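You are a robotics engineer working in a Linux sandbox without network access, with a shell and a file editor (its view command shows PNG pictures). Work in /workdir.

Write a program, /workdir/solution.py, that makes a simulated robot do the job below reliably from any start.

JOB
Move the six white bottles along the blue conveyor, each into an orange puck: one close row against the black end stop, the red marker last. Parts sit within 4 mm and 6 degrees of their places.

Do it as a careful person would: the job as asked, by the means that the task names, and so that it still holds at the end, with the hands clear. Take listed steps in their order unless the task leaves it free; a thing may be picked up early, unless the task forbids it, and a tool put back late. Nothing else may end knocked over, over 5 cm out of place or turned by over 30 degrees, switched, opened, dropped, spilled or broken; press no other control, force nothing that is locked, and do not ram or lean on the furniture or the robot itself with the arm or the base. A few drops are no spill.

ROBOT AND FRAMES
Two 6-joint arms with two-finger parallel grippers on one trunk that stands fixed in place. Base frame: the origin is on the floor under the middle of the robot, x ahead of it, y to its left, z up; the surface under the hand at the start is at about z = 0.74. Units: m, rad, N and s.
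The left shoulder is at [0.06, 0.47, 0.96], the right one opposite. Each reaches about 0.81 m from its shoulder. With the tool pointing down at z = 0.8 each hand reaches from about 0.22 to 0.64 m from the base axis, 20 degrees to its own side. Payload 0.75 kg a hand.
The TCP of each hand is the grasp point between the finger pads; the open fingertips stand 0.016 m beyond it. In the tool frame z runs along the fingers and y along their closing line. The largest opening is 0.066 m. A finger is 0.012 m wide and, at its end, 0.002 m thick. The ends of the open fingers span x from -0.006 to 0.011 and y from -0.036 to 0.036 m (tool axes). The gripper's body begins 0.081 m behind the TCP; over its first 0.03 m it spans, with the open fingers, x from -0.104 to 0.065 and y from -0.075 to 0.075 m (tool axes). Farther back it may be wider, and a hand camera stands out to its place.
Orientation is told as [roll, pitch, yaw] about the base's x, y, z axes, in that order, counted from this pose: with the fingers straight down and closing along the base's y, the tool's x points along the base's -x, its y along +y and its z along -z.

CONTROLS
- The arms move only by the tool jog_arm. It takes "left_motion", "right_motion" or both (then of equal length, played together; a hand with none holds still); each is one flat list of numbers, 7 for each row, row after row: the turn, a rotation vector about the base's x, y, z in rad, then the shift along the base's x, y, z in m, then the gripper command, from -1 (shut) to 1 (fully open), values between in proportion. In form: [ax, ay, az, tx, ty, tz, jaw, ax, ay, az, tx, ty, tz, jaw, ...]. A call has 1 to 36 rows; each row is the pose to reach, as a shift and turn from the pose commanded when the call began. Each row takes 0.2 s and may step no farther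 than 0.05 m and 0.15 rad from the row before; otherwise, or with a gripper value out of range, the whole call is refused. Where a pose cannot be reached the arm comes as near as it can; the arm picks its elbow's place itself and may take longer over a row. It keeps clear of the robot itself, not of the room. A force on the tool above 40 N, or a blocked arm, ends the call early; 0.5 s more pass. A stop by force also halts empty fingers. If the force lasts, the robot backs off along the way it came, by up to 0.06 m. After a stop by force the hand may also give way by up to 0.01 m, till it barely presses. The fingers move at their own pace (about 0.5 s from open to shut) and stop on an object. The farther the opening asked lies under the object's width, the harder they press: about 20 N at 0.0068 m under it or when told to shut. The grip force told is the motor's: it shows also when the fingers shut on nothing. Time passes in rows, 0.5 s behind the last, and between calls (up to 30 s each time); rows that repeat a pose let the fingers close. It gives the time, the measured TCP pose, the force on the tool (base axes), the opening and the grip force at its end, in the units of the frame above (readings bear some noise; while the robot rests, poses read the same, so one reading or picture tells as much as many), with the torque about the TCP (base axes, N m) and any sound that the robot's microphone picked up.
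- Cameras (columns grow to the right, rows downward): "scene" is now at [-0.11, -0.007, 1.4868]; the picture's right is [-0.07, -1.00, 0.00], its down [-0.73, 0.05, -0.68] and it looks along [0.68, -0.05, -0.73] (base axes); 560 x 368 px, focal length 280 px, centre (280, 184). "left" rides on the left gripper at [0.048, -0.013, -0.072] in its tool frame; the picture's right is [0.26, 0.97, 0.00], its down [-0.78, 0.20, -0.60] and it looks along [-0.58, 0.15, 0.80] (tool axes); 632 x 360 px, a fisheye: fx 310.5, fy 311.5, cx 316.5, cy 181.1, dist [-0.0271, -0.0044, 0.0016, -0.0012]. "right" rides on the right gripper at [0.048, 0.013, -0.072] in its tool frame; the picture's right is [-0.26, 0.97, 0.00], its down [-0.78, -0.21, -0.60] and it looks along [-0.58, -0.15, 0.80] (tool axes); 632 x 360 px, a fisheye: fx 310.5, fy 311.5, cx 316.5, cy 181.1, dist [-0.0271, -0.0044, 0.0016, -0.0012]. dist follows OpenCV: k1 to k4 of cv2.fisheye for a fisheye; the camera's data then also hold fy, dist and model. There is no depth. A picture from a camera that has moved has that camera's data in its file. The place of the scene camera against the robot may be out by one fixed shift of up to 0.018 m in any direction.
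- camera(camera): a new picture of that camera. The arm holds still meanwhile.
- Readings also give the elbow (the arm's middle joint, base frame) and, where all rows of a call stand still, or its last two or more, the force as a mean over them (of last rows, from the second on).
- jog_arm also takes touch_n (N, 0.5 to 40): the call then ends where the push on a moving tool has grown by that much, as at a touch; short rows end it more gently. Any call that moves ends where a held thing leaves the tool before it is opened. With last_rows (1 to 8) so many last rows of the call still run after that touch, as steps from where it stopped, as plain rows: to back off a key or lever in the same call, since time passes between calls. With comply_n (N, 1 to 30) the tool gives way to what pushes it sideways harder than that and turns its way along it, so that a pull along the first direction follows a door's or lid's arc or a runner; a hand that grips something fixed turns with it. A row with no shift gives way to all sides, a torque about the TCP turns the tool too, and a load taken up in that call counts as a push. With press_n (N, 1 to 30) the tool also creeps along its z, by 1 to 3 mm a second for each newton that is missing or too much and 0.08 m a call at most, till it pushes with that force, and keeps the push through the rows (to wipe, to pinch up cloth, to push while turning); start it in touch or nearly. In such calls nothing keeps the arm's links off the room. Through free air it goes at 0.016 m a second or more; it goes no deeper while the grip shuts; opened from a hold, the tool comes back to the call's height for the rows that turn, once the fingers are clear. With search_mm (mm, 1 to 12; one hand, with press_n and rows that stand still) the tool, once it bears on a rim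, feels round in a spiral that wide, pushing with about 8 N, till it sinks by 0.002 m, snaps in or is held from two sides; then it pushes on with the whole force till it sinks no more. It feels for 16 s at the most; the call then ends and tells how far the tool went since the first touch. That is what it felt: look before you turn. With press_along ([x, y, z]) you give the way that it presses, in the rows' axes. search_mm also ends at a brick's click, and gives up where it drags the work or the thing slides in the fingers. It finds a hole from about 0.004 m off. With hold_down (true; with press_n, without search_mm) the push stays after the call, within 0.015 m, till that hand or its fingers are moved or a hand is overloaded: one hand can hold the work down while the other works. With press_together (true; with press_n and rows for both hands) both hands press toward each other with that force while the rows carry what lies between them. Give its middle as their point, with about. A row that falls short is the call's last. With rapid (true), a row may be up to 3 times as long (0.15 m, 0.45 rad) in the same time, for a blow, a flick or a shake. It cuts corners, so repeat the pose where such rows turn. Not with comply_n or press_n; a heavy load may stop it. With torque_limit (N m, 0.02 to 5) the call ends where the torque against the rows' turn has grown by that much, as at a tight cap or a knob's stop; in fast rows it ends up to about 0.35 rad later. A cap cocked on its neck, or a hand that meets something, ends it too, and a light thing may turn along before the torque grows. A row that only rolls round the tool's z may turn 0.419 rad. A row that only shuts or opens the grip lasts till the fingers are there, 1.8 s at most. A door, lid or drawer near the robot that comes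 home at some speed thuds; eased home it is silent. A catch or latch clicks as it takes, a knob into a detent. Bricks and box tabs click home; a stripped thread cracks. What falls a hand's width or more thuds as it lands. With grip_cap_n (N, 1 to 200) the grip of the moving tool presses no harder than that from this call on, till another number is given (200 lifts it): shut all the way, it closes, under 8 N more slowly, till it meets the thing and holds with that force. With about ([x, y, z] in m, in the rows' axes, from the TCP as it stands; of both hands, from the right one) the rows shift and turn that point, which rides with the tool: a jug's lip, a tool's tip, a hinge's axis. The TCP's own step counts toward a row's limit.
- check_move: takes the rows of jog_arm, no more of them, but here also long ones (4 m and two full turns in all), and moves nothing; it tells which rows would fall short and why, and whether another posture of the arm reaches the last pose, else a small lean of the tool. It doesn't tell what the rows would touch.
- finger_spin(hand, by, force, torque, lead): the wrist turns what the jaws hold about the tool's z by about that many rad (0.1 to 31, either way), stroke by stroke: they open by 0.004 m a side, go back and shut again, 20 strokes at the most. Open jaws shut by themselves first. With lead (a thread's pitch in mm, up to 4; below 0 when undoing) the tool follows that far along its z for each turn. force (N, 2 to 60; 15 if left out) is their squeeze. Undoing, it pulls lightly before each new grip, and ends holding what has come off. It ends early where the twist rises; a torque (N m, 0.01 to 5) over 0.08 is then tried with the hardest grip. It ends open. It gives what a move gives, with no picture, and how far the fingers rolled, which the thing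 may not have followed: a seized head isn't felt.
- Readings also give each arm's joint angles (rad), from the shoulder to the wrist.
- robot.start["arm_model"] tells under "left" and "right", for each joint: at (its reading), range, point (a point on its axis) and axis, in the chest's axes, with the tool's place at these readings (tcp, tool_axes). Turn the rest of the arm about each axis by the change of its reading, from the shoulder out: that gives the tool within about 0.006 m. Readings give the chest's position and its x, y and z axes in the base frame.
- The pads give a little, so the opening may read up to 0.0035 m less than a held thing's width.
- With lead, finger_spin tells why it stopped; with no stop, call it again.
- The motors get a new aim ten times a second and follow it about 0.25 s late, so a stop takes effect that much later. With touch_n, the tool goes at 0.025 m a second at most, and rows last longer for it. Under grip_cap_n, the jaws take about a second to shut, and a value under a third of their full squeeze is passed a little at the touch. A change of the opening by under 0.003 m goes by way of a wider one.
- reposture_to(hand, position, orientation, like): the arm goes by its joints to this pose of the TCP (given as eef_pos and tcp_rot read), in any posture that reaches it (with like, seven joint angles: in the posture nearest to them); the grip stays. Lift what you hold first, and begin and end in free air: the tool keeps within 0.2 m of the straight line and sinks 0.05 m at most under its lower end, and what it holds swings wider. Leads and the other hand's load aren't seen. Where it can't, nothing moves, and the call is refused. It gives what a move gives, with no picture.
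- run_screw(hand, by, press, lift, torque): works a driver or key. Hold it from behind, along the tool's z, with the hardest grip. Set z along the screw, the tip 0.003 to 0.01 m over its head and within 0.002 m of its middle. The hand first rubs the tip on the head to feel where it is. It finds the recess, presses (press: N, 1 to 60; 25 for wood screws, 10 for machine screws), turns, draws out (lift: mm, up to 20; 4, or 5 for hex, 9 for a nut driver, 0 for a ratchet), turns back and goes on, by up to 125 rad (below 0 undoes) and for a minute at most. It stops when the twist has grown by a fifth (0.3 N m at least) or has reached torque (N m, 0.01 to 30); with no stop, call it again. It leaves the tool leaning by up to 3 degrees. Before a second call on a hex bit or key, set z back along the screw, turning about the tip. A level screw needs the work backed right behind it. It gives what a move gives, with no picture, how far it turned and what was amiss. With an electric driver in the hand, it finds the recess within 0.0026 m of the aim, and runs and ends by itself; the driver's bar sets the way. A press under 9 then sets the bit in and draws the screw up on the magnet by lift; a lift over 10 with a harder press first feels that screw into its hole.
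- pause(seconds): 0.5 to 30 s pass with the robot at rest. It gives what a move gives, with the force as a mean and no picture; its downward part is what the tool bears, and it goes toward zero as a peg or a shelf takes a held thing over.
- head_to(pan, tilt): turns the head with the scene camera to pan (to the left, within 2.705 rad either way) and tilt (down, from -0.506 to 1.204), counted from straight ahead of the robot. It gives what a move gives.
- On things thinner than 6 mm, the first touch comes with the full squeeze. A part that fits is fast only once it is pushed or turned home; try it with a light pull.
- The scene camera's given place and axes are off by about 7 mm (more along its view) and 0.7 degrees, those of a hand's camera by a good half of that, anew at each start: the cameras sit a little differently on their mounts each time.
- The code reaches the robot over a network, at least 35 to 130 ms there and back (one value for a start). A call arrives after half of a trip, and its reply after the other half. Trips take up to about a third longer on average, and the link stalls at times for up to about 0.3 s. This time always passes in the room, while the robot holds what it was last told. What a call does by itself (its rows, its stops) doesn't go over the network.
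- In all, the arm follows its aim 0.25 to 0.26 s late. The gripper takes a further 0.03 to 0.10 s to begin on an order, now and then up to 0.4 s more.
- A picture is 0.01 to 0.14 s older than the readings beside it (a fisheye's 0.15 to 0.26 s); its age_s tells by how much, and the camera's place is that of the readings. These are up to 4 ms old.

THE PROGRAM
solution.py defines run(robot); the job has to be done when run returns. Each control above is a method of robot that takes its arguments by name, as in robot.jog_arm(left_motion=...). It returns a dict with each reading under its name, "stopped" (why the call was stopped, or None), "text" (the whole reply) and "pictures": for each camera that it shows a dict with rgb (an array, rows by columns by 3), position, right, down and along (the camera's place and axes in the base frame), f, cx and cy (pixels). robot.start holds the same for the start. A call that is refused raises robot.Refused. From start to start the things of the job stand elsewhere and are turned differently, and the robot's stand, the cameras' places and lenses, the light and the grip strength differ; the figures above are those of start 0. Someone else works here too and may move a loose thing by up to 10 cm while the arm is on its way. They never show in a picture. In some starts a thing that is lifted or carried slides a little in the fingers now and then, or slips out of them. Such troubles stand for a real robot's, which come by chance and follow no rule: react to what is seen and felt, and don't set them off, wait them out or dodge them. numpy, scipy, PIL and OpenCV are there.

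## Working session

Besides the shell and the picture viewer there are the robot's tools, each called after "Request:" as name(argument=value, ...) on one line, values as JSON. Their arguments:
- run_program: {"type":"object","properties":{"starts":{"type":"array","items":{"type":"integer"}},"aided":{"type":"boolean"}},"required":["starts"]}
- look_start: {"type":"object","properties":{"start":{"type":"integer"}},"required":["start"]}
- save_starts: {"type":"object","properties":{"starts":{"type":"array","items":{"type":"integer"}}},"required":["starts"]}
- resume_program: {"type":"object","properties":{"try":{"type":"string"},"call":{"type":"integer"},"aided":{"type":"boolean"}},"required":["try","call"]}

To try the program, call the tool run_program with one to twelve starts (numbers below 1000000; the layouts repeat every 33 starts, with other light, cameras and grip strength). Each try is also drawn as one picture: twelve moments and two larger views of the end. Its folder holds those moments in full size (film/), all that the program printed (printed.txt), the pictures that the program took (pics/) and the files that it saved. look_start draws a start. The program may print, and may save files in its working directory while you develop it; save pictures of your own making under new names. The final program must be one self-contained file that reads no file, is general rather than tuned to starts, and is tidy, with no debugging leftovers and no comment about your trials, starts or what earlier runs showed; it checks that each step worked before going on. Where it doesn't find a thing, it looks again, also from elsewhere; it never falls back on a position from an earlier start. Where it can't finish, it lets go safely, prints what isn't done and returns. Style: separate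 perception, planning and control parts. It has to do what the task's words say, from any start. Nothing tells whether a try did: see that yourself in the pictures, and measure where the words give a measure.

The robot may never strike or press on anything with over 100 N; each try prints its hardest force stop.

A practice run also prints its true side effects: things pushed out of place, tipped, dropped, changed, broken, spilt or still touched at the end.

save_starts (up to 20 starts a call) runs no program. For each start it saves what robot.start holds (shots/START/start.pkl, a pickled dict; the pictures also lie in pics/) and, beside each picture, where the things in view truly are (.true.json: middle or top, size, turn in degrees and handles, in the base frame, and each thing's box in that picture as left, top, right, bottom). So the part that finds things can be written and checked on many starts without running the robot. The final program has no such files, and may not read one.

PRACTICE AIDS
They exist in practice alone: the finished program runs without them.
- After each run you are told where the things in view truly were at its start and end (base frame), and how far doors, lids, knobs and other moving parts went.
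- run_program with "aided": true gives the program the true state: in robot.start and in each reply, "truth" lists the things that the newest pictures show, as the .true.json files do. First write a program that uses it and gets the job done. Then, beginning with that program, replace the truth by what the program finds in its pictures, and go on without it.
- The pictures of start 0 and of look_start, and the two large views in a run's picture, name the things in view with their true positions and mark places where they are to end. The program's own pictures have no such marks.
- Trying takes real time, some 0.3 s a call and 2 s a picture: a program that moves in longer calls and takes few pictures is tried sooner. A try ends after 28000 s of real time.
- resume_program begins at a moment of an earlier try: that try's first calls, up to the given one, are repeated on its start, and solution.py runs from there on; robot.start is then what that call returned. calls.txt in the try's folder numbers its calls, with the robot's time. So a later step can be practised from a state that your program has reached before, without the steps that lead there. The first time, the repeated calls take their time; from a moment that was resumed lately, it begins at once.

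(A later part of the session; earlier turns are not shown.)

```bash
cd /workdir && cat src/b_percep.py | head -520
```

```text
# ======================================================================================
# Perception: pictures, outlines, and one estimate of the things and of the arms' errors
# ======================================================================================


def ramp(value, low, high):
    return np.clip((value - low) / (high - low), 0.0, 1.0)


class Picture:
    """A camera picture with its lens and its colour-balanced channels."""

    def __init__(self, data):
        self.focal = np.array([data["f"], data.get("fy", data["f"])], float)
        self.centre = np.array([data["cx"], data["cy"]], float)
        self.dist = np.array(data["dist"]) if data.get("model") == "fisheye" else None
        u, _, vt = np.linalg.svd(np.array([data["right"], data["down"], data["along"]], float).T)
        self.given_pose = Pose(data["position"], u @ vt)

        rgb = np.asarray(data["rgb"], np.float32)
        self.size = np.array(rgb.shape[1::-1])
        sparse = rgb[::4, ::4].reshape(-1, 3)
        top, low = sparse.max(axis=1), sparse.min(axis=1)
        plain = (top > 0.55 * np.percentile(top, 80)) & (top - low < 0.42 * top)
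        red, green, blue = np.moveaxis(rgb / np.median(sparse[plain], axis=0), -1, 0)
        light = np.maximum(np.maximum(red, green), blue)
        warmth = (red - blue) / (red + blue + 0.25)
        yellowish = ramp((green - blue) / np.maximum(red - blue, 0.05), 0.14, 0.26)
        self.channels = {
            "warm": red - blue,
            "cold": np.maximum(blue - red, 0.0),
            "light": np.minimum(light, 0.9),
            "dark": -np.minimum(light, 0.7),
            "white": red,
            "orange": ramp(warmth, 0.15, 0.3) * yellowish,
            "red": ramp(warmth, 0.15, 0.3) * (1 - yellowish),
            "blue": ramp(-warmth, 0.12, 0.22) * ramp(blue - red, 0.2, 0.36),
            "black": 1 - ramp(light, 0.35, 0.6),
            "pale": ramp(np.minimum(red, green), 0.45, 0.75),
            "cream": ramp(warmth, 0.0, 0.05) * ramp(green, 0.45, 0.75),
        }

    def project(self, points):
        """Pixels of points given in the camera's frame."""
        radial = np.maximum(length(points[..., :2]), 1e-12)
        angle = np.arctan2(radial, points[..., 2])
        if self.dist is None:
            spread = np.tan(np.minimum(angle, 1.4))
        else:
            angle = np.minimum(angle, 1.6)
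            spread = angle * np.polyval([*self.dist[::-1], 1.0], angle ** 2)
        return points[..., :2] * (spread / radial)[..., None] * self.focal + self.centre

    def gradient(self, points):
        """How the pixels change with the points: n x 2 x 3."""
        pixels = self.project(points)
        return np.stack([(self.project(points + step) - pixels) / 1e-6 for step in 1e-6 * np.eye(3)], -1)

    def contains(self, pixels, margin=4):
        inside = np.all((pixels > margin) & (pixels < self.size - 1 - margin), axis=-1)
        if self.dist is not None:
            inside &= length(pixels - self.centre) < self.size[0] / 2 - margin
        return inside

    def sample(self, channel, pixels):
        return map_coordinates(self.channels[channel], [pixels[..., 1], pixels[..., 0]], order=1, mode="nearest")

    def find_edges(self, channel, pixels, normals, reach):
        """Offset along each normal of the steepest fall of the channel, and how steep it is."""
        offsets = np.arange(-np.ceil(reach.max()) - 4, np.ceil(reach.max()) + 4.25, 0.5)
        probes = pixels[:, None] + normals[:, None] * offsets[:, None]
        falls = [-2 * gaussian_filter1d(self.sample(name, probes), 2.0, axis=1, order=1)
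                 for name in (("white", "warm") if channel == "any" else (channel,))]
        fall = np.hypot(falls[0], 2 * falls[1]) if channel == "any" else falls[0]
        nearness = np.abs(offsets) / reach[:, None]
        peaks = (fall >= np.roll(fall, 1, axis=1)) & (fall >= np.roll(fall, -1, axis=1)) & (nearness <= 1) & self.contains(probes)
        best = np.argmax(fall * (1 - 0.5 * nearness ** 2) * peaks, axis=1).clip(1, len(offsets) - 2)
        rows = np.arange(len(pixels))
        before, peak, after = fall[rows, best - 1], fall[rows, best], fall[rows, best + 1]
        offset = offsets[best] + (0.25 * (before - after) / np.minimum(before - 2 * peak + after, -1e-9)).clip(-0.5, 0.5)
        return offset, peak * peaks[rows, best]


# ---- Outlines: points on an edge, with its tangent and the way out, in the thing's frame.

Outline = namedtuple("Outline", "name channel points tangents outward")
EDGE_CONTRAST = {"warm": 0.03, "cold": 0.04, "light": 0.04, "dark": 0.03, "white": 0.04, "any": 0.025}


def arc(name, channel, radius, z, angles, outward=None):
    radial = ring(1.0, 0.0, angles)
    outward = radial if outward is None else np.tile(outward, (len(angles), 1))
    return Outline(name, channel, ring(radius, z, angles), np.cross(UP, radial), outward)


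def line(name, channel, start, end, outward, count):
    start, end = np.array(start), np.array(end)
    points = start + np.linspace(0.08, 0.92, count)[:, None] * (end - start)
    return Outline(name, channel, points, np.tile(unit(end - start), (count, 1)), np.tile(outward, (count, 1)))


def facing(eye, radius):
    """The bearing of the eye from a cylinder's axis, and half the angle of the side that it sees."""
    return np.arctan2(eye[1], eye[0]), np.arccos(min(1.0, radius / max(length(eye[:2]), 1e-9)))


def flanks(name, channel, eye, radius, low, high, count):
    bearing, half = facing(eye, radius)
    return [line(name, channel, ring(radius, low, angle), ring(radius, high, angle), ring(1.0, 0.0, angle), count)
            for angle in (bearing - half, bearing + half) if half > 0.5]


def rim(name, channel, eye, radius, z, near, count, share=0.92):
    """The near or far part of a cylinder's rim, as part of its silhouette."""
    bearing, half = facing(eye, radius)
    angles = np.linspace(-share, share, count) * (half if near else np.pi - half) + bearing + (0 if near else np.pi)
    return [arc(name, channel, radius, z, angles)] if not near or half > 0.4 else []


def band_edge(name, eye, radius, z, outward):
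    """Where a light band round a bottle ends on the dark glass."""
    bearing, half = facing(eye, radius)
    return [arc(name, "light", radius, z, bearing + half * np.linspace(-0.8, 0.8, 12), outward)] if half > 0.5 else []


def disc_outlines(name, eye):
    return (rim(name + " top", "warm", eye, PUCK_RADIUS, PUCK_HEIGHT, eye[2] < PUCK_HEIGHT, 18)
            + rim(name + " foot", "warm", eye, PUCK_RADIUS, 0.0, eye[2] > 0.0, 12 if eye[2] > 0.0 else 18)
            + flanks(name + " side", "warm", eye, PUCK_RADIUS, 0.0, PUCK_HEIGHT, 4))


def puck_outlines(eye):
    angles = np.linspace(0, 2 * np.pi, 20, endpoint=False)
    hole = arc("hole", "white", PUCK_HOLE, PUCK_HEIGHT, angles)
    return disc_outlines("puck", eye) + ([hole._replace(outward=-hole.outward)] if eye[2] > PUCK_HEIGHT else [])


def marker_outlines(eye):
    return (disc_outlines("base", eye) + rim("stem top", "warm", eye, STEM_RADIUS, MARKER_HEIGHT, eye[2] < MARKER_HEIGHT, 8)
            + flanks("stem side", "warm", eye, STEM_RADIUS, PUCK_HEIGHT + 0.015, MARKER_HEIGHT, 8))


def bottle_outlines(eye):
    from_above = eye[2] - BOTTLE_HEIGHT > 0.3 * sideways(eye)
    return (band_edge("label top", eye, BOTTLE_RADIUS, LABEL_HIGH, UP)
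            + band_edge("label foot", eye, BOTTLE_RADIUS, LABEL_LOW, -UP)
            + band_edge("cap foot", eye, CAP_RADIUS, CAP_LOW, -UP)
            + flanks("label side", "any", eye, BOTTLE_RADIUS, LABEL_LOW, LABEL_HIGH, 10)
            + flanks("cap side", "any", eye, CAP_RADIUS, CAP_LOW, BOTTLE_HEIGHT, 3)
            + (rim("cap top", "any", eye, CAP_RADIUS, BOTTLE_HEIGHT, False, 10) if from_above else []))


def belt_outlines(eye):
    """The borders of the blue: a rail's upper edge, the belt's own edge, and the stop."""
    found = []
    for side in (-1, 1):
        across = side * eye[0]
        rail = across > RAIL_INNER
        x, z = (RAIL_INNER, RAIL_TOP) if rail else (RAIL_INNER, RAIL_FOOT)
        name = "rail top" if rail else "rail foot"
        if not rail and x + (x - across) * z / (eye[2] - z) > BELT_HALF_WIDTH:
            x, z, name = BELT_HALF_WIDTH, 0.0, "belt edge"
        outward = np.array([side, 0, 0]) if not rail else np.array([side, 0, -1.0])
        for start in np.arange(0.0, BELT_LENGTH - 0.1, 0.2):
            found.append(line(name, "cold", (side * x, start, z), (side * x, start + 0.2, z), outward, 14))
    if eye[1] > 0.01:
        found.append(line("stop foot", "cold", (-0.018, 0, STOP_GAP), (0.018, 0, STOP_GAP), (0, -1.0, 1.0), 8))
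    for y, outward, shown in ((0.0, 1.0, eye[1] < -0.003), (-STOP_THICKNESS, -1.0, eye[1] > -STOP_THICKNESS)):
        if shown:
            found.append(line("stop top", "dark", (-0.033, y, STOP_HEIGHT), (0.033, y, STOP_HEIGHT), (0, outward, 1.0), 10))
    return found


def finger_outlines(opening):
    found = []
    for side in (-1, 1):
        for edge, outward, count in ((FINGER_BACK, (-1.0, 0, 0), 14), (FINGER_END, UP, 5), (FINGER_FRONT, (1.0, 0, 0), 14)):
            start, end = (edge + (0, opening / 2, 0)) * (1, side, 1)
            cut = (0.2, 0.8) if edge is FINGER_END else (0.0, 0.85)
            found.append(line("finger", "dark", *(start + share * (end - start) for share in cut), outward, count))
    return found


OUTLINES = {"puck": puck_outlines, "bottle": bottle_outlines, "marker": marker_outlines, "belt": belt_outlines}
# Blur and shading shift each kind of edge outward by about so many pixels.
EDGE_SHIFT = {"puck top": -0.1, "puck foot": -0.8, "puck side": -0.35, "hole": 0.1, "base top": -0.45, "base foot": -0.55,
              "base side": -0.25, "stem top": 0.0, "stem side": -0.25, "label top": 0.1, "label foot": 0.25,
              "label side": 0.5, "cap foot": -0.15, "cap side": -0.1, "cap top": -0.5, "rail top": 0.3, "rail foot": 0.0,
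              "belt edge": 0.3, "stop foot": -0.2, "stop top": -0.2, "finger": 0.0}
SOLIDS = {kind: [prism(r - 0.0003, low + 0.0005, high - 0.0005) for r, low, high in shape]
          for kind, shape in SHAPES.items()}
SOLIDS["belt"] = [Solid(box_corners(xs, ys, zs)) for xs, ys, zs in (
    ((-FRAME_HALF_WIDTH, FRAME_HALF_WIDTH), (-0.05, BELT_LENGTH), (TABLE_Z - BELT_Z, -0.001)),
    ((-RAIL_OUTER, -RAIL_INNER - 0.001), (0, BELT_LENGTH), (0.0, RAIL_TOP - 0.001)),
    ((RAIL_INNER + 0.001, RAIL_OUTER), (0, BELT_LENGTH), (RAIL_FOOT + 0.001, RAIL_TOP - 0.001)),
    ((-FRAME_HALF_WIDTH, FRAME_HALF_WIDTH), (0.001 - STOP_THICKNESS, -0.001), (STOP_GAP, STOP_HEIGHT - 0.001)))]
FINGER_SOLIDS = {side: [Solid(corners * (1, side, 1)) for corners in (FINGER_CORNERS, KNUCKLE_CORNERS)] for side in (-1, 1)}
ARM_SOLIDS = (prism(0.06, 0.0, 0.32), prism(0.05, -0.04, 0.34),
              Solid(np.vstack([BODY_CORNERS, box_corners((-0.04, 0.04), (-0.04, 0.04), (-0.24,))])))


# ---- Templates: where a thing shows which colour and where not, +x pointing at the camera.

def fan(radius, z, first, last, count):
    return ring(radius, z, np.radians(np.linspace(first, last, count)))


TEMPLATES = {
    "puck": [("orange", 1, fan(0.0215, PUCK_HEIGHT, 0, 330, 12)),
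             ("orange", -1, np.vstack([fan(0.031, PUCK_HEIGHT, 90, 270, 7), fan(0.031, 0.0, -60, 60, 5)]))],
    "marker": [("red", 1, np.vstack([fan(0.02, PUCK_HEIGHT, -90, 90, 5), fan(0.025, 0.018, -50, 50, 3),
                                     [(0, 0, z) for z in (0.05, 0.07, 0.085, 0.094)]])),
               ("red", -1, np.vstack([fan(0.017, MARKER_HEIGHT, 90, 270, 5), fan(0.031, 0.003, -80, 80, 5)]))],
    "bottle": [("black", 1, fan(0.0165, 0.0725, -50, 50, 5)),
               ("pale", 1, np.vstack([fan(BOTTLE_RADIUS, z, -45, 45, 3) for z in (0.063, 0.047, 0.033)])),
               ("cream", 1, np.vstack([fan(CAP_RADIUS, 0.089, -45, 45, 3), fan(0.007, BOTTLE_HEIGHT, 0, 270, 4)])),
               ("black", -1, fan(0.0235, 0.070, -90, 90, 2))],
}
TEMPLATE_MIDDLE = {"puck": PUCK_HEIGHT, "marker": 0.05, "bottle": 0.07}
TEMPLATE_PASS = {"puck": 0.55, "marker": 0.55, "bottle": 0.5}
TEMPLATE_FAIL = {"puck": 0.6, "marker": 0.5, "bottle": 0.15}


# The same for things that may lie any way, and the colour and height of a point that always shows.
DISC_INSIDE = np.vstack([fan(0.021, z, 0, 300, 6) for z in (0.003, 0.025)])
DISC_OUTSIDE = np.vstack([fan(0.03, 0.032, 90, 270, 6), fan(0.03, -0.004, -90, 90, 6)])
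TUMBLED_TEMPLATES = {
    "puck": [("orange", 1, DISC_INSIDE), ("orange", -1, DISC_OUTSIDE)],
    "marker": [("red", 1, np.vstack([fan(0.008, z, -90, 90, 2) for z in (0.055, 0.075, 0.092)])), ("red", 1, DISC_INSIDE),
               ("red", -1, np.vstack([DISC_OUTSIDE[6:], fan(0.018, 0.101, 90, 270, 4), fan(0.018, 0.07, -90, 90, 2)]))],
    "bottle": TEMPLATES["bottle"],
}
HALLMARK = {"puck": ("orange", 0.014), "marker": ("red", 0.014), "bottle": ("black", 0.075)}


def directions(count):
    """Unit vectors spread evenly over the sphere."""
    z = np.linspace(-1, 1, count)
    return ring(np.sqrt(1 - z ** 2), 0.0, 2.4 * np.arange(count)) + z[:, None] * UP


def template_values(picture, eye, spots, channel, points, axes=UP, mirror=1.0):
    """A template's points round each spot, the channel's values there, and which lie in the picture."""
    across = unit(np.cross(axes, eye.p - spots))
    places = spots[:, None] + points @ np.stack([mirror * np.cross(across, axes), across, np.broadcast_to(axes, spots.shape)], axis=1)
    pixels = picture.project(eye.inverse() @ places)
    return places, picture.sample(channel, pixels), picture.contains(pixels, 1)


def absent(picture, eye, kind, spot, hidden):
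    """Whether the picture has a clear view of the spot and lacks the colours of such a thing there."""
    spots, score = np.vstack([spot, spot + ring(0.004, 0.0, np.arange(6.0))]), 1.0
    for channel, sign, points in TEMPLATES[kind]:
        if sign > 0:
            places, value, shown = template_values(picture, eye, spots, channel, points)
            shown &= ~hidden(places.reshape(-1, 3)).reshape(shown.shape)
            if shown.mean() < 0.55:
                return False
            score = score * (value * shown).sum(axis=1) / np.maximum(shown.sum(axis=1), 1)
    return score.max() < TEMPLATE_FAIL[kind]


def detect(picture, eye, kind, spots, hidden):
    """Those of the spots where a thing of the kind stands, the surest first."""
    score = np.ones(len(spots))
    for channel, sign, points in TEMPLATES[kind]:
        places, value, shown = template_values(picture, eye, spots, channel, points)
        value = value if sign > 0 else 1 - value
        promising = np.flatnonzero((value * shown).mean(axis=1) > 0.3)
        shown[promising] &= ~hidden(places[promising].reshape(-1, 3)).reshape(-1, len(points))
        score *= (value * shown).sum(axis=1) / np.maximum(shown.sum(axis=1), (0.7 if sign > 0 else 0.5) * len(points))
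        spots, score = spots[score > TEMPLATE_PASS[kind]], score[score > TEMPLATE_PASS[kind]]
    found = []
    while len(spots):
        distance = length(spots - spots[np.argmax(score)])
        weight = np.maximum(score - 0.88 * score.max(), 0) * (distance < 0.012)
        found.append(weight @ spots / weight.sum())
        spots, score = spots[distance > 0.03], score[distance > 0.03]
    return found


def detect_tumbled(picture, eye, kind, region, hidden):
    """Poses in which a thing of the kind, lying any way in the region, would look like the picture; the likeliest first."""
    channel, height = HALLMARK[kind]
    pixels = picture.project(eye.inverse() @ region)
    anchors = region[picture.contains(pixels) & (picture.sample(channel, pixels) > 0.7)]
    anchors = anchors[~hidden(anchors)]
    anchors, axes = anchors[::len(anchors) // 3000 + 1], directions(160)
    anchors, axes = np.repeat(anchors, len(axes), axis=0), np.tile(axes, (len(anchors), 1))
    spots = anchors - height * axes
    keep = np.flatnonzero(lowest(kind, spots, axes) > TABLE_Z - 0.008)
    for careful in (False, True):
        score = np.ones(len(keep))
        for channel, sign, points in TUMBLED_TEMPLATES[kind]:
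            from_below = np.sum((eye.p - spots[keep]) * axes[keep], axis=1, keepdims=True) < 0
            places, value, shown = template_values(picture, eye, spots[keep], channel, points, axes[keep], np.where(from_below, sign, 1))
            if careful:
                shown &= ~hidden(places.reshape(-1, 3)).reshape(shown.shape)
            score *= ((value if sign > 0 else 1 - value) * shown).sum(axis=1) / np.maximum(shown.sum(axis=1), 0.6 * len(points))
            keep, score = keep[score > 0.25], score[score > 0.25]
        keep = keep[np.argsort(-score)[:3000]]
    found = []
    while len(keep) and len(found) < 8:
        found.append(along_axis(spots[keep[0]], axes[keep[0]]))
        keep = keep[(length(anchors[keep] - anchors[keep[0]]) > 0.025) | (axes[keep] @ axes[keep[0]] < 0.88)]
    return found


def grid(xs, ys, z, step):
    return box_corners(np.arange(*xs, step), np.arange(*ys, step), (z,))


def detect_belt(picture, eye):
    """The belt's rough pose: its origin at the foot of the stop, its y against the flow."""
    step = 0.004
    xs, ys = np.arange(0.35, 0.85, step), np.arange(-0.85, 0.85, step)
    plane = np.stack([*np.meshgrid(xs, ys, indexing="ij"), np.full((len(xs), len(ys)), BELT_Z)], -1)
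    pixels = picture.project(eye.inverse() @ plane)
    blue = (picture.sample("blue", pixels) > 0.5) & picture.contains(pixels, 1)
    count, labels, stats, _ = cv2.connectedComponentsWithStats(blue.astype(np.uint8), connectivity=4)
    strips = [k for k in range(1, count) if stats[k, cv2.CC_STAT_WIDTH] * step > 0.3
              and 0.02 < stats[k, cv2.CC_STAT_AREA] / stats[k, cv2.CC_STAT_WIDTH] * step < 0.065]
    if not strips:
        return None
    strip = plane[labels == max(strips, key=lambda k: stats[k, cv2.CC_STAT_AREA])]
    end = np.percentile(strip[:, 1], 0.4)
    free = strip[(strip[:, 1] > end + 0.03) & (strip[:, 1] < end + 0.4)]
    slope, x = np.polyfit(free[:, 1] - end, free[:, 0], 1)
    return Pose((x - 0.003, end + 0.004, BELT_Z), about_z(-np.arctan(slope)))


# ---- The estimate

class Belief:
    """A Gaussian over named blocks of numbers."""

    def __init__(self):
        self.mean, self.cov, self.block = np.zeros(0), np.zeros((0, 0)), {}

    def restart(self, key, sigma):
        if key not in self.block:
            self.block[key] = np.arange(len(self.mean), len(self.mean) + len(sigma))
            self.mean, self.cov = np.pad(self.mean, (0, len(sigma))), np.pad(self.cov, (0, len(sigma)))
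        at = self.block[key]
        self.mean[at] = self.cov[at] = self.cov[:, at] = 0.0
        self.loosen(key, np.maximum(sigma, 1e-6))

    def loosen(self, key, sigma):
        at = self.block[key]
        self.cov[at, at] += np.square(sigma)

    def loosen_along(self, key, change):
        at = self.block[key]
        self.cov[np.ix_(at, at)] += np.outer(change, change)

    def solve(self, rows, misfit):
        """The mean and covariance once `rows @ change = misfit` is measured with unit noise."""
        cov = np.linalg.solve(np.eye(len(self.mean)) + self.cov @ (rows.T @ rows), self.cov)
        return self.mean + cov @ (rows.T @ misfit), (cov + cov.T) / 2

    def take(self, rows, misfit):
        self.mean, self.cov = self.solve(rows, misfit)

    def save(self):
        return self.mean.copy(), self.cov.copy()

    def restore(self, saved):
        self.mean, self.cov = saved[0].copy(), saved[1].copy()


class Thing:
    """One thing: `base` is its pose in the room, or in the tool of its holder, before correction.

    It is missing if it is not at that place, upset if it may lie any way, and fallen if it is known not to stand.
    """

    def __init__(self, kind, name):
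        self.kind, self.name = kind, name
        self.base = self.holder = None
        self.pivot = np.zeros(3)
        self.confirmed = self.missing = self.upset = self.fallen = False
        self.support = self.shown = 0


Sighting = namedtuple("Sighting", "kind foot pixel")
Pairing = namedtuple("Pairing", "surprise thing sighting rows misfit")
Edges = namedtuple("Edges", "owner name rows misfit sharp scale pixels normals")

# Per arm: joint zeros, shift of the shoulder, shift and turn of the camera on its mount.
ARM_DOUBT = np.r_[0.015, 0.012, 0.012, 0.06, 0.025, 0.06, [0.006] * 3, [0.004] * 3, [0.005] * 3]
ARM_DRIFT = np.r_[[0.0004] * 3, [0.001] * 3, [0.0002] * 3, [0.0] * 6]
SCENE_DOUBT = np.r_[[0.013] * 3, [0.012] * 3]
SCENE_DRIFT = np.r_[[0.0002] * 3, [0.0004] * 3]
THING_DRIFT = np.r_[0.0001, 0.0001, [0.0] * 4]
TUMBLED_DOUBT = np.r_[[0.008] * 3, [0.2] * 3]


def sliding(sigma):
    """The doubt about a thing that stands on a level surface."""
    return np.array([sigma, sigma, 0, 0, 0, 0])


def held_doubt(shift, pivot):
    """A held thing slides along the pads and pivots about the closing line, but hardly otherwise."""
    return np.array([shift, 0.0002, shift, 0.003, pivot, 0.003])


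class World:
    """Keeps track of all things and learns, from the same pictures, where the hands truly are."""

    def __init__(self, start):
        self.belief = Belief()
        self.belief.restart("scene", SCENE_DOUBT)
        self.belief.restart("bias", np.ones(len(EDGE_SHIFT)))
        self.mounts, self.joints, self.opening = {}, {}, {}
        for hand in HANDS:
            self.belief.restart(hand, ARM_DOUBT)
            self.mounts[hand] = read_tool(start, hand).inverse() @ Picture(start["pictures"][hand]).given_pose
        self.belt = Thing("belt", "belt")
        self.pucks = [Thing("puck", f"puck {k + 1}") for k in range(BOTTLES)]
        self.bottles = [Thing("bottle", f"bottle {k + 1}") for k in range(BOTTLES)]
        self.marker = Thing("marker", "marker")
        self.things = [self.marker] + self.pucks + self.bottles
        for thing in self.things + [self.belt]:
            self.belief.restart(thing.name, np.zeros(6))
        self.aligned = set()
        self.note(start)

    def note(self, reply):
        for hand in HANDS:
            self.joints[hand] = inverse(hand, read_tool(reply, hand))
            self.opening[hand] = reply[hand + "_opening"]

    # Poses under the present estimate, or under the trial values `state`.

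    def values(self, key, state=None):
        return (self.belief.mean if state is None else state)[self.belief.block[key]]

    def tool(self, hand, state=None):
        return self.tool_at(hand, self.joints[hand], state)

    def tool_at(self, hand, joints, state=None):
        errors = self.values(hand, state)
        return forward(hand, joints + errors[:6]).shifted(errors[6:9])

    def joints_for(self, hand, tool, longest=1.0):
        """The joint readings at which the tool truly has this pose."""
        errors = self.values(hand)
        return inverse(hand, tool.shifted(-errors[6:9]), longest) - errors[:6]

    def own_pose(self, thing, state=None):
        change = self.values(thing.name, state)
        return thing.base.turned(change[3:], thing.pivot).shifted(change[:3])

    def pose(self, thing, state=None):
        pose = self.own_pose(thing, state)
        return self.tool(thing.holder, state) @ pose if thing.holder else pose

    def eye(self, camera, picture, state=None):
        errors = self.values(camera, state)[-6:]
        mount = picture.given_pose if camera == "scene" else self.mounts[camera]
        mount = mount.turned(errors[3:], mount.p).shifted(errors[:3])
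        return mount if camera == "scene" else self.tool(camera, state) @ mount

    def known(self):
        return [thing for thing in self.things if thing.base is not None]

    def loose(self):
        return [thing for thing in self.known() if not thing.holder and not thing.fallen]

    def standing(self):
        return [thing for thing in self.loose() if not thing.missing]

    def middle(self, thing):
        return self.pose(thing) @ (UP * HEIGHT[thing.kind] / 2)

    def put(self, thing, pose, doubt):
        thing.base, thing.pivot, thing.holder = pose, pose @ (UP * HEIGHT.get(thing.kind, 0.0) / 2), None
        thing.missing = thing.fallen = False
        self.belief.restart(thing.name, doubt)

    def attach(self, thing, hand, grip, doubt):
        self.put(thing, grip, doubt)
        thing.pivot, thing.holder = PAD, hand

    def floor(self, point):
        """The height of the belt or the table under a point."""
        across, along, _ = self.lane(point)
        return BELT_Z if abs(across) < RAIL_INNER and 0 < along < BELT_LENGTH else TABLE_Z

    def lose(self, thing):
        """Take in that a thing may have fallen from where it was."""
        foot = self.pose(thing).p
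        self.put(thing, Pose((*foot[:2], self.floor(foot))), sliding(0.02))
        thing.missing = thing.upset = True

    def doubt(self, thing, sigma):
        self.belief.loosen(thing.name, sigma)

    def load(self):
        return next((thing for thing in self.things if thing.holder), None)

    def bottle_in(self, puck):
        return next((bottle for bottle in self.standing() if bottle.kind == "bottle"
                     and length(self.pose(bottle).p - self.pose(puck).p - UP * PUCK_FLOOR) < 0.008), None)

    def in_puck(self, foot):
        return any(sideways(self.pose(puck).p - foot) < 0.015 for puck in self.standing() if puck.kind == "puck")

    def place_on(self, anchor, point):
        """A function that gives a point of the anchor, as the estimate of that improves."""
        return lambda: self.pose(anchor) @ point

    def lane(self, point):
        """A point in the belt's frame: across, upstream of the stop, and up."""
        return self.pose(self.belt).inverse() @ point

    def nest(self, bottle, puck):
```

```bash
cd /workdir && sed -n 520,870p src/b_percep.py
```

```text
    def nest(self, bottle, puck):
        """Take in that the bottle is in the puck, which has gone along with it."""
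        self.doubt(puck, sliding(0.03))
        (inner, inner_rows), (outer, outer_rows) = self.foot_rows(bottle), self.foot_rows(puck)
        self.belief.take((inner_rows - outer_rows)[:2] / 0.0007, (outer - inner)[:2] / 0.0007)

    def push_row(self, row, foot):
        """Take in that something has been slid to the foot, pushing the row ahead of it."""
        along = max(self.lane(foot)[1], (2 * len(row) + 1) * PUCK_RADIUS)
        for puck in reversed(row):
            along -= 2 * PUCK_RADIUS
            excess = self.lane(self.pose(puck).p)[1] - along
            if excess < 0.0012:
                return
            for thing in filter(None, (puck, self.bottle_in(puck))):
                self.belief.mean[self.belief.block[thing.name][:3]] -= excess * self.pose(self.belt).R[:, 1]
                self.doubt(thing, sliding(0.001 + 0.05 * excess))

    # Reading a picture.

    def prepare(self, camera, picture):
        self.belief.restart("bias", np.ones(len(EDGE_SHIFT)))
        self.belief.loosen(camera, SCENE_DRIFT if camera == "scene" else ARM_DRIFT)
        if camera != "scene":
            self.joints[camera] = inverse(camera, picture.given_pose @ self.mounts[camera].inverse())

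    def observe_fingers(self, hand, picture):
        """Learn from the open fingers how the camera sits on the hand."""
        self.prepare(hand, picture)
        self.fit(hand, picture, [hand], (36, 24, 12, 6, 3, 3))

    def observe(self, camera, picture):
        """Update the estimate; afterwards each thing tells whether it was confirmed or is missing."""
        self.prepare(camera, picture)
        if self.belt.base is None:
            pose = detect_belt(picture, self.eye(camera, picture))
            if pose is None:
                return
            self.put(self.belt, pose, np.array([0.015, 0.015, 0, 0, 0, 0.02]))
            self.fit(camera, picture, [self.belt], (8, 5, 3, 2))
        for thing in self.standing():
            self.doubt(thing, THING_DRIFT)
        for thing in filter(lambda thing: thing.fallen, self.things):
            self.doubt(thing, TUMBLED_DOUBT / 10)
        if camera in HANDS and camera not in self.aligned:
            if not self.align(camera, picture):
                return
        else:
            self.match(camera, picture, self.sightings(camera, picture), self.loose())
            self.refine(camera, picture, [self.belt], self.known())
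        eye = self.eye(camera, picture)
        for thing in reversed(self.standing()):
            if not thing.confirmed and not (thing.kind == "puck" and self.bottle_in(thing)):
                screens = self.screens(camera, [self.belt] + [other for other in self.known() if other is not thing])
                thing.missing = absent(picture, eye, thing.kind, self.pose(thing).p, partial(self.hidden, screens, eye))
        self.adopt(camera, picture)

    def observe_load(self, thing, picture):
        """Measure how a thing sits in the fingers; if it has slid far, try out where it may have got to."""
        hand, grip = thing.holder, self.own_pose(thing)
        self.doubt(thing, held_doubt(0.0003, 0.004))
        self.belief.loosen_along(thing.name, np.r_[0.003 * grip.R[:, 2], 0, 0, 0])
        self.observe(hand, picture)
        if thing.confirmed:
            return
        guesses = [grip.shifted(-slide * grip.R[:, 2]).turned((0, swing, 0), PAD)
                   for slide in (0.0, 0.005, 0.01) for swing in np.radians([0, -10, 10, -20, 20, -32, 32])]
        self.try_out(thing, hand, picture, [partial(self.attach, thing, hand, guess, held_doubt(0.003, 0.09)) for guess in guesses])

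    def locate(self, thing, hand, picture):
        """Search a picture for a thing that may lie any way. A close view settles whether it stands."""
        eye, belt = self.eye(hand, picture), self.pose(self.belt)
        others = [other for other in self.known() if other is not thing and not other.missing]
        near, far = self.screens(hand, [self.belt]), self.screens(hand, others)
        region = belt @ np.vstack([grid((-0.46 if z < -0.02 else -0.07, 0.05), (-0.16, BELT_LENGTH + 0.14), z, 0.005)
                                   for z in np.arange(TABLE_Z - BELT_Z + 0.015, 0.09, 0.011)])

        def taken(points):
            return self.hidden(near, eye, points) | self.hidden(far, eye, 2 * points - eye.p)

        def suppose(pose):
            self.put(thing, pose, TUMBLED_DOUBT)
            self.belief.loosen_along(thing.name, np.r_[0.1 * (pose.p - eye.p), 0, 0, 0])

        guesses = detect_tumbled(picture, eye, thing.kind, region, taken)
        if thing.kind == "puck":
            guesses += [along_axis(guess @ (UP * PUCK_HEIGHT), -guess.R[:, 2]) for guess in guesses]
        if not thing.missing:
            guesses.append(self.pose(thing))
        if not self.try_out(thing, hand, picture, [partial(suppose, guess) for guess in guesses], 0.7):
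            return
        pose = self.pose(thing)
        thing.upset = length(self.middle(thing) - eye.p) > 0.28
        height = pose.p[2] - self.floor(pose.p)
        if thing.kind == "bottle" and self.in_puck(pose.p):
            height -= PUCK_FLOOR
        if pose.lean() < 0.14 and abs(height) < 0.006:
            self.put(thing, Pose(pose.p - height * UP), sliding(0.004))
            self.refine(hand, picture, [], [thing])
        else:
            thing.fallen = True

    def try_out(self, thing, hand, picture, guesses, least_share=0.0):
        """Fit a thing's outline from each of the guesses, which set its estimate, and keep the best. Whether any fits."""
        earlier, belief, trials = dict(vars(thing)), self.belief.save(), []
        for guess in guesses:
            guess()
            self.refine(hand, picture, [], [thing])
            pose = self.pose(thing)
            if thing.confirmed and thing.support >= least_share * thing.shown and lowest(thing.kind, pose.p, pose.R[:, 2]) > TABLE_Z - 0.008:
                trials.append((2 * thing.support - thing.shown, dict(vars(thing)), self.belief.save()))
            self.belief.restore(belief)
        _, state, belief = max(trials, key=lambda trial: trial[0], default=(0, earlier, belief))
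        vars(thing).update(state)
        self.belief.restore(belief)
        return bool(trials)

    def refine(self, camera, picture, fixed, things):
        """Fit the outlines of the things, leaving out those that the picture does not confirm."""
        before = self.belief.save()
        while True:
            support = self.fit(camera, picture, fixed + things, (16, 8, 4, 2.5, 2.5))
            for thing in fixed + things:
                thing.shown, thing.support = support.get(thing, (0, 0))
                thing.confirmed = thing.support >= max(14, 0.5 * thing.shown)
                thing.missing &= not thing.confirmed
            if all(thing.confirmed or not thing.support for thing in things):
                return
            self.belief.restore(before)
            things = [thing for thing in things if thing.confirmed]
            if not fixed + things:
                return

    def twist_rows(self, pose_under, keys, state):
        """A pose, and how it moves with the state: 6 x n, as a twist about the origin."""
        pose, rows = pose_under(state), np.zeros((6, len(state)))
        for at in np.concatenate([self.belief.block[key] for key in keys if key]):
            trial = state.copy()
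            trial[at] += 1e-6
            moved = pose_under(trial)
            skew = moved.R @ pose.R.T
            spin = np.array([skew[2, 1], skew[0, 2], skew[1, 0]]) / 1e-6
            rows[:, at] = np.r_[(moved.p - pose.p) / 1e-6 - np.cross(spin, pose.p), spin]
        return pose, rows

    def eye_rows(self, camera, picture, state):
        return self.twist_rows(lambda trial: self.eye(camera, picture, trial), [camera], state)

    def owner_rows(self, owner, state):
        if owner in HANDS:
            return self.twist_rows(lambda trial: self.tool(owner, trial), [owner], state)
        return self.twist_rows(lambda trial: self.pose(owner, trial), [owner.name, owner.holder], state)

    def foot_rows(self, thing):
        pose, rows = self.owner_rows(thing, self.belief.mean)
        return pose.p, rows[:3] + np.cross(rows[3:].T, pose.p).T

    def screens(self, camera, things):
        """The solids that can stand in a camera's way, with their poses."""
        found = [(self.pose(thing), solid) for thing in things for solid in SOLIDS[thing.kind]]
        for hand in HANDS:
            upper, fore, _ = links(hand, self.joints[hand])
            tool = self.tool(hand)
            if hand != camera:
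                found += zip((upper, fore, tool), ARM_SOLIDS)
            for side, solids in FINGER_SOLIDS.items():
                found += [(tool @ Pose((0, side * self.opening[hand] / 2, 0)), solid) for solid in solids]
        return [(pose.inverse(), solid) for pose, solid in found]

    @staticmethod
    def hidden(screens, eye, points):
        blocked = np.zeros(len(points), bool)
        for to_own, solid in screens:
            blocked |= solid.blocks(to_own @ eye.p, to_own @ points)
        return blocked

    def sightings(self, camera, picture, slack=0.0):
        """Rough places of the standing things that the picture shows, if the belt is no more than the slack off."""
        eye, belt = self.eye(camera, picture), self.pose(self.belt)
        hidden = partial(self.hidden, self.screens(camera, [self.belt] + [thing for thing in self.things if thing.holder]), eye)
        table = belt @ grid((-0.46, slack - 0.045), (-0.16, BELT_LENGTH + 0.14), TABLE_Z - BELT_Z, 0.004)
        lane = belt @ grid((-0.021 - slack, 0.022 + slack), (0.0, BELT_LENGTH + 0.03), 0.0, 0.003)
        return [Sighting(kind, spot, picture.project(eye.inverse() @ (spot + UP * TEMPLATE_MIDDLE[kind])))
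                for kind in TEMPLATES for spots in (table, lane) for spot in detect(picture, eye, kind, spots, hidden)]

    def pairings(self, camera, picture, sightings, things):
        """Each thing with each sighting that may be it."""
        view, found = self.eye_rows(camera, picture, self.belief.mean), []
        for thing in things:
            near = [seen for seen in sightings
                    if seen.kind == thing.kind and np.all(np.abs(seen.foot - self.pose(thing).p) < (0.12, 0.12, 0.02))]
            if near:
                pixel, rows, noise = self.expected(thing, picture, view)
                spread = np.linalg.inv(rows @ self.belief.cov @ rows.T + noise ** 2 * np.eye(2))
                found += [Pairing((seen.pixel - pixel) @ spread @ (seen.pixel - pixel), thing, seen, rows / noise,
                                  (seen.pixel - pixel) / noise) for seen in near]
        return found

    def match(self, camera, picture, sightings, things, first=None):
        """Move the estimate to the sightings, the plainest first. Gives how well they agree."""
        score = 0.0
        while True:
            likely = [first] if first else [pair for pair in self.pairings(camera, picture, sightings, things) if pair.surprise < 12]
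            if not likely:
                return score
            pair, first = min(likely, key=lambda pair: pair.surprise + 4 * (pair.thing.kind == "bottle")), None
            self.belief.take(pair.rows, pair.misfit)
            things = [thing for thing in things if thing is not pair.thing]
            sightings = [seen for seen in sightings if seen is not pair.sighting]
            score += 1 - pair.surprise / 30

    def align(self, hand, picture):
        """Tie a hand's camera to what the scene camera has shown, trying each way to pair the things off."""
        sightings, before, trials = self.sightings(hand, picture, 0.08), self.belief.save(), []
        for first in self.pairings(hand, picture, sightings, self.loose()):
            if first.surprise < 25:
                trials.append((self.match(hand, picture, sightings, self.loose(), first), self.belief.save()))
                self.belief.restore(before)
        if trials:
            self.belief.restore(max(trials, key=lambda trial: trial[0])[1])
            self.refine(hand, picture, [self.belt], self.known())
            confirmed = sum(thing.confirmed for thing in self.known())
            if self.belt.confirmed and confirmed >= max(3, len(sightings) / 2):
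                self.aligned.add(hand)
                return True
        self.belief.restore(before)
        return False

    def adopt(self, camera, picture):
        """Take each sighting that no confirmed thing explains for a new or moved thing, if its outline fits."""
        for kind, spot, pixel in self.sightings(camera, picture):
            if kind == "bottle" and self.in_puck(spot):
                spot = spot + UP * PUCK_FLOOR
            thing = self.candidate(kind, spot)
            if thing is None:
                continue
            earlier, belief = dict(vars(thing)), self.belief.save()
            self.put(thing, Pose(spot), sliding(0.05))
            now, rows, noise = self.expected(thing, picture, self.eye_rows(camera, picture, self.belief.mean))
            self.belief.take(rows / noise, (pixel - now) / noise)
            self.refine(camera, picture, [], [thing])
            if not (thing.confirmed and self.has_room(thing, self.pose(thing).p, 0.005)):
                vars(thing).update(earlier)
                self.belief.restore(belief)

    def candidate(self, kind, spot):
        """The thing that an unexplained sighting would be: one close by, a missing one, a new one, or one out of sight."""
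        def rank(thing):
            if thing.base is None:
                return 2.0
            distance = length(self.pose(thing).p - spot)
            return distance + (0 if distance < 0.03 else 1 if thing.missing else 3 if distance < 0.12 else 9)

        best = min((thing for thing in self.things if thing.kind == kind and not (thing.confirmed or thing.holder or thing.fallen)),
                   key=rank, default=None)
        return best if best and rank(best) < 9 and self.has_room(best, spot, 0.012) else None

    def has_room(self, thing, foot, slack):
        """Whether a thing could stand at the foot, given the rails and the other things."""
        radius = SHAPES[thing.kind][0][0]
        across, _, height = self.lane(foot)
        if height > -0.02 and abs(across) > RAIL_INNER - radius + slack:
            return False
        if any(other.fallen and length(self.middle(other) - foot - UP * HEIGHT[thing.kind] / 2) < 0.03 for other in self.things):
            return False
        for other in self.standing():
            offset = self.pose(other).p - foot
            nested = {thing.kind, other.kind} == {"puck", "bottle"} and sideways(offset) < 0.002 + slack
            if other is not thing and not nested and abs(offset[2]) < 0.02 and sideways(offset) < radius + SHAPES[other.kind][0][0] - slack:
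                return False
        return True

    def expected(self, thing, picture, view):
        """Where the picture should show a thing's middle, how that moves with the state, and its noise."""
        eye, eye_rows = view
        pose, rows = self.owner_rows(thing, self.belief.mean)
        point = pose @ (UP * TEMPLATE_MIDDLE[thing.kind])
        seen = eye.inverse() @ point
        slope = picture.gradient(seen[None])[0] @ eye.R.T
        rows = np.hstack([slope, np.cross(point, slope)]) @ (rows - eye_rows)
        return picture.project(seen), rows, 1.0 + 0.003 * picture.focal[0] / length(seen)

    def edges(self, camera, picture, owners, state, widest):
        """Look for the owners' outlines near where the state puts them."""
        eye, eye_rows = self.eye_rows(camera, picture, state)
        to_camera = eye.inverse()
        parts = []
        for owner in owners:
            pose, rows = self.owner_rows(owner, state)
            outlines = (finger_outlines(self.opening[owner]) if owner in HANDS
                        else OUTLINES[owner.kind](pose.inverse() @ eye.p))
            parts += [(owner, outline, pose, rows - eye_rows, pose @ outline.points) for outline in outlines]
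        everything = np.vstack([part[4] for part in parts])
        shown = picture.contains(picture.project(to_camera @ everything), 6)
        if owners != [camera]:
            present = [self.belt] + [thing for thing in self.known() if not thing.missing]
            kept, self.belief.mean = self.belief.mean, state
            shown[shown] = ~self.hidden(self.screens(camera, present), eye, everything[shown])
            self.belief.mean = kept
        found = []
        for (owner, outline, pose, twist, points), use in zip(parts, np.split(shown, np.cumsum([len(p[4]) for p in parts]))):
            if not use.any():
                continue
            points, seen = points[use], to_camera @ points[use]
            pixels, slope = picture.project(seen), picture.gradient(seen) @ eye.R.T
            tangents = unit(np.einsum("nij,nj->ni", slope, outline.tangents[use] @ pose.R.T))
            normals = tangents[:, ::-1] * (1, -1)
            normals *= np.sign(np.einsum("ni,nij,nj->n", normals, slope, outline.outward[use] @ pose.R.T))[:, None]
            pull = np.einsum("ni,nij->nj", normals, slope)
            rows = np.hstack([pull, np.cross(points, pull)]) @ twist
            bias = self.belief.block["bias"][list(EDGE_SHIFT).index(outline.name)]
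            rows[:, bias] = np.hypot(0.3, 0.0002 * length(pull))
            pixels = pixels + normals * (EDGE_SHIFT[outline.name] + rows[:, bias] * state[bias])[:, None]
            spread = np.sqrt(np.maximum(np.sum(rows @ self.belief.cov * rows, axis=1), 0))
            misfit, contrast = picture.find_edges(outline.channel, pixels, normals, np.minimum(3 * spread + 2.5, widest))
            found.append(Edges(owner, outline.name, rows, misfit, contrast > EDGE_CONTRAST[outline.channel],
                               length(pull), pixels, normals))
        return found

    def fit(self, camera, picture, owners, reaches):
        """Fit the outlines to the picture, coarse to fine. Gives each owner's shown and agreeing points."""
        state, cov, found = self.belief.mean.copy(), self.belief.cov, []
        for reach in reaches:
            found = self.edges(camera, picture, owners, state, reach)
            if not found:
                return {}
            rows = np.vstack([part.rows for part in found])
            misfit = np.concatenate([part.misfit for part in found])
            sharp = np.concatenate([part.sharp for part in found])
            noise = np.concatenate([np.hypot(0.4, 0.00025 * part.scale) for part in found])
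            crowd = np.concatenate([np.full(len(part.sharp), max(1.0, part.sharp.sum() / 4)) for part in found])
            target, left = misfit + rows @ (state - self.belief.mean), np.zeros(len(misfit))
            for _ in range(4):
                weight = sharp / (noise * np.sqrt(crowd) * (1 + (left / np.maximum(2 * noise, reach / 3)) ** 2))
                state, cov = self.belief.solve(rows * weight[:, None], target * weight)
                left = target - rows @ (state - self.belief.mean)
        self.belief.mean, self.belief.cov = state, cov
        agreeing = sharp & (np.abs(left) < 1.0 + 2 * noise)
        support = {}
        for part, good in zip(found, np.split(agreeing, np.cumsum([len(part.sharp) for part in found]))):
            shown, count = support.get(part.owner, (0, 0))
            support[part.owner] = shown + len(good), count + good.sum()
        return support
```

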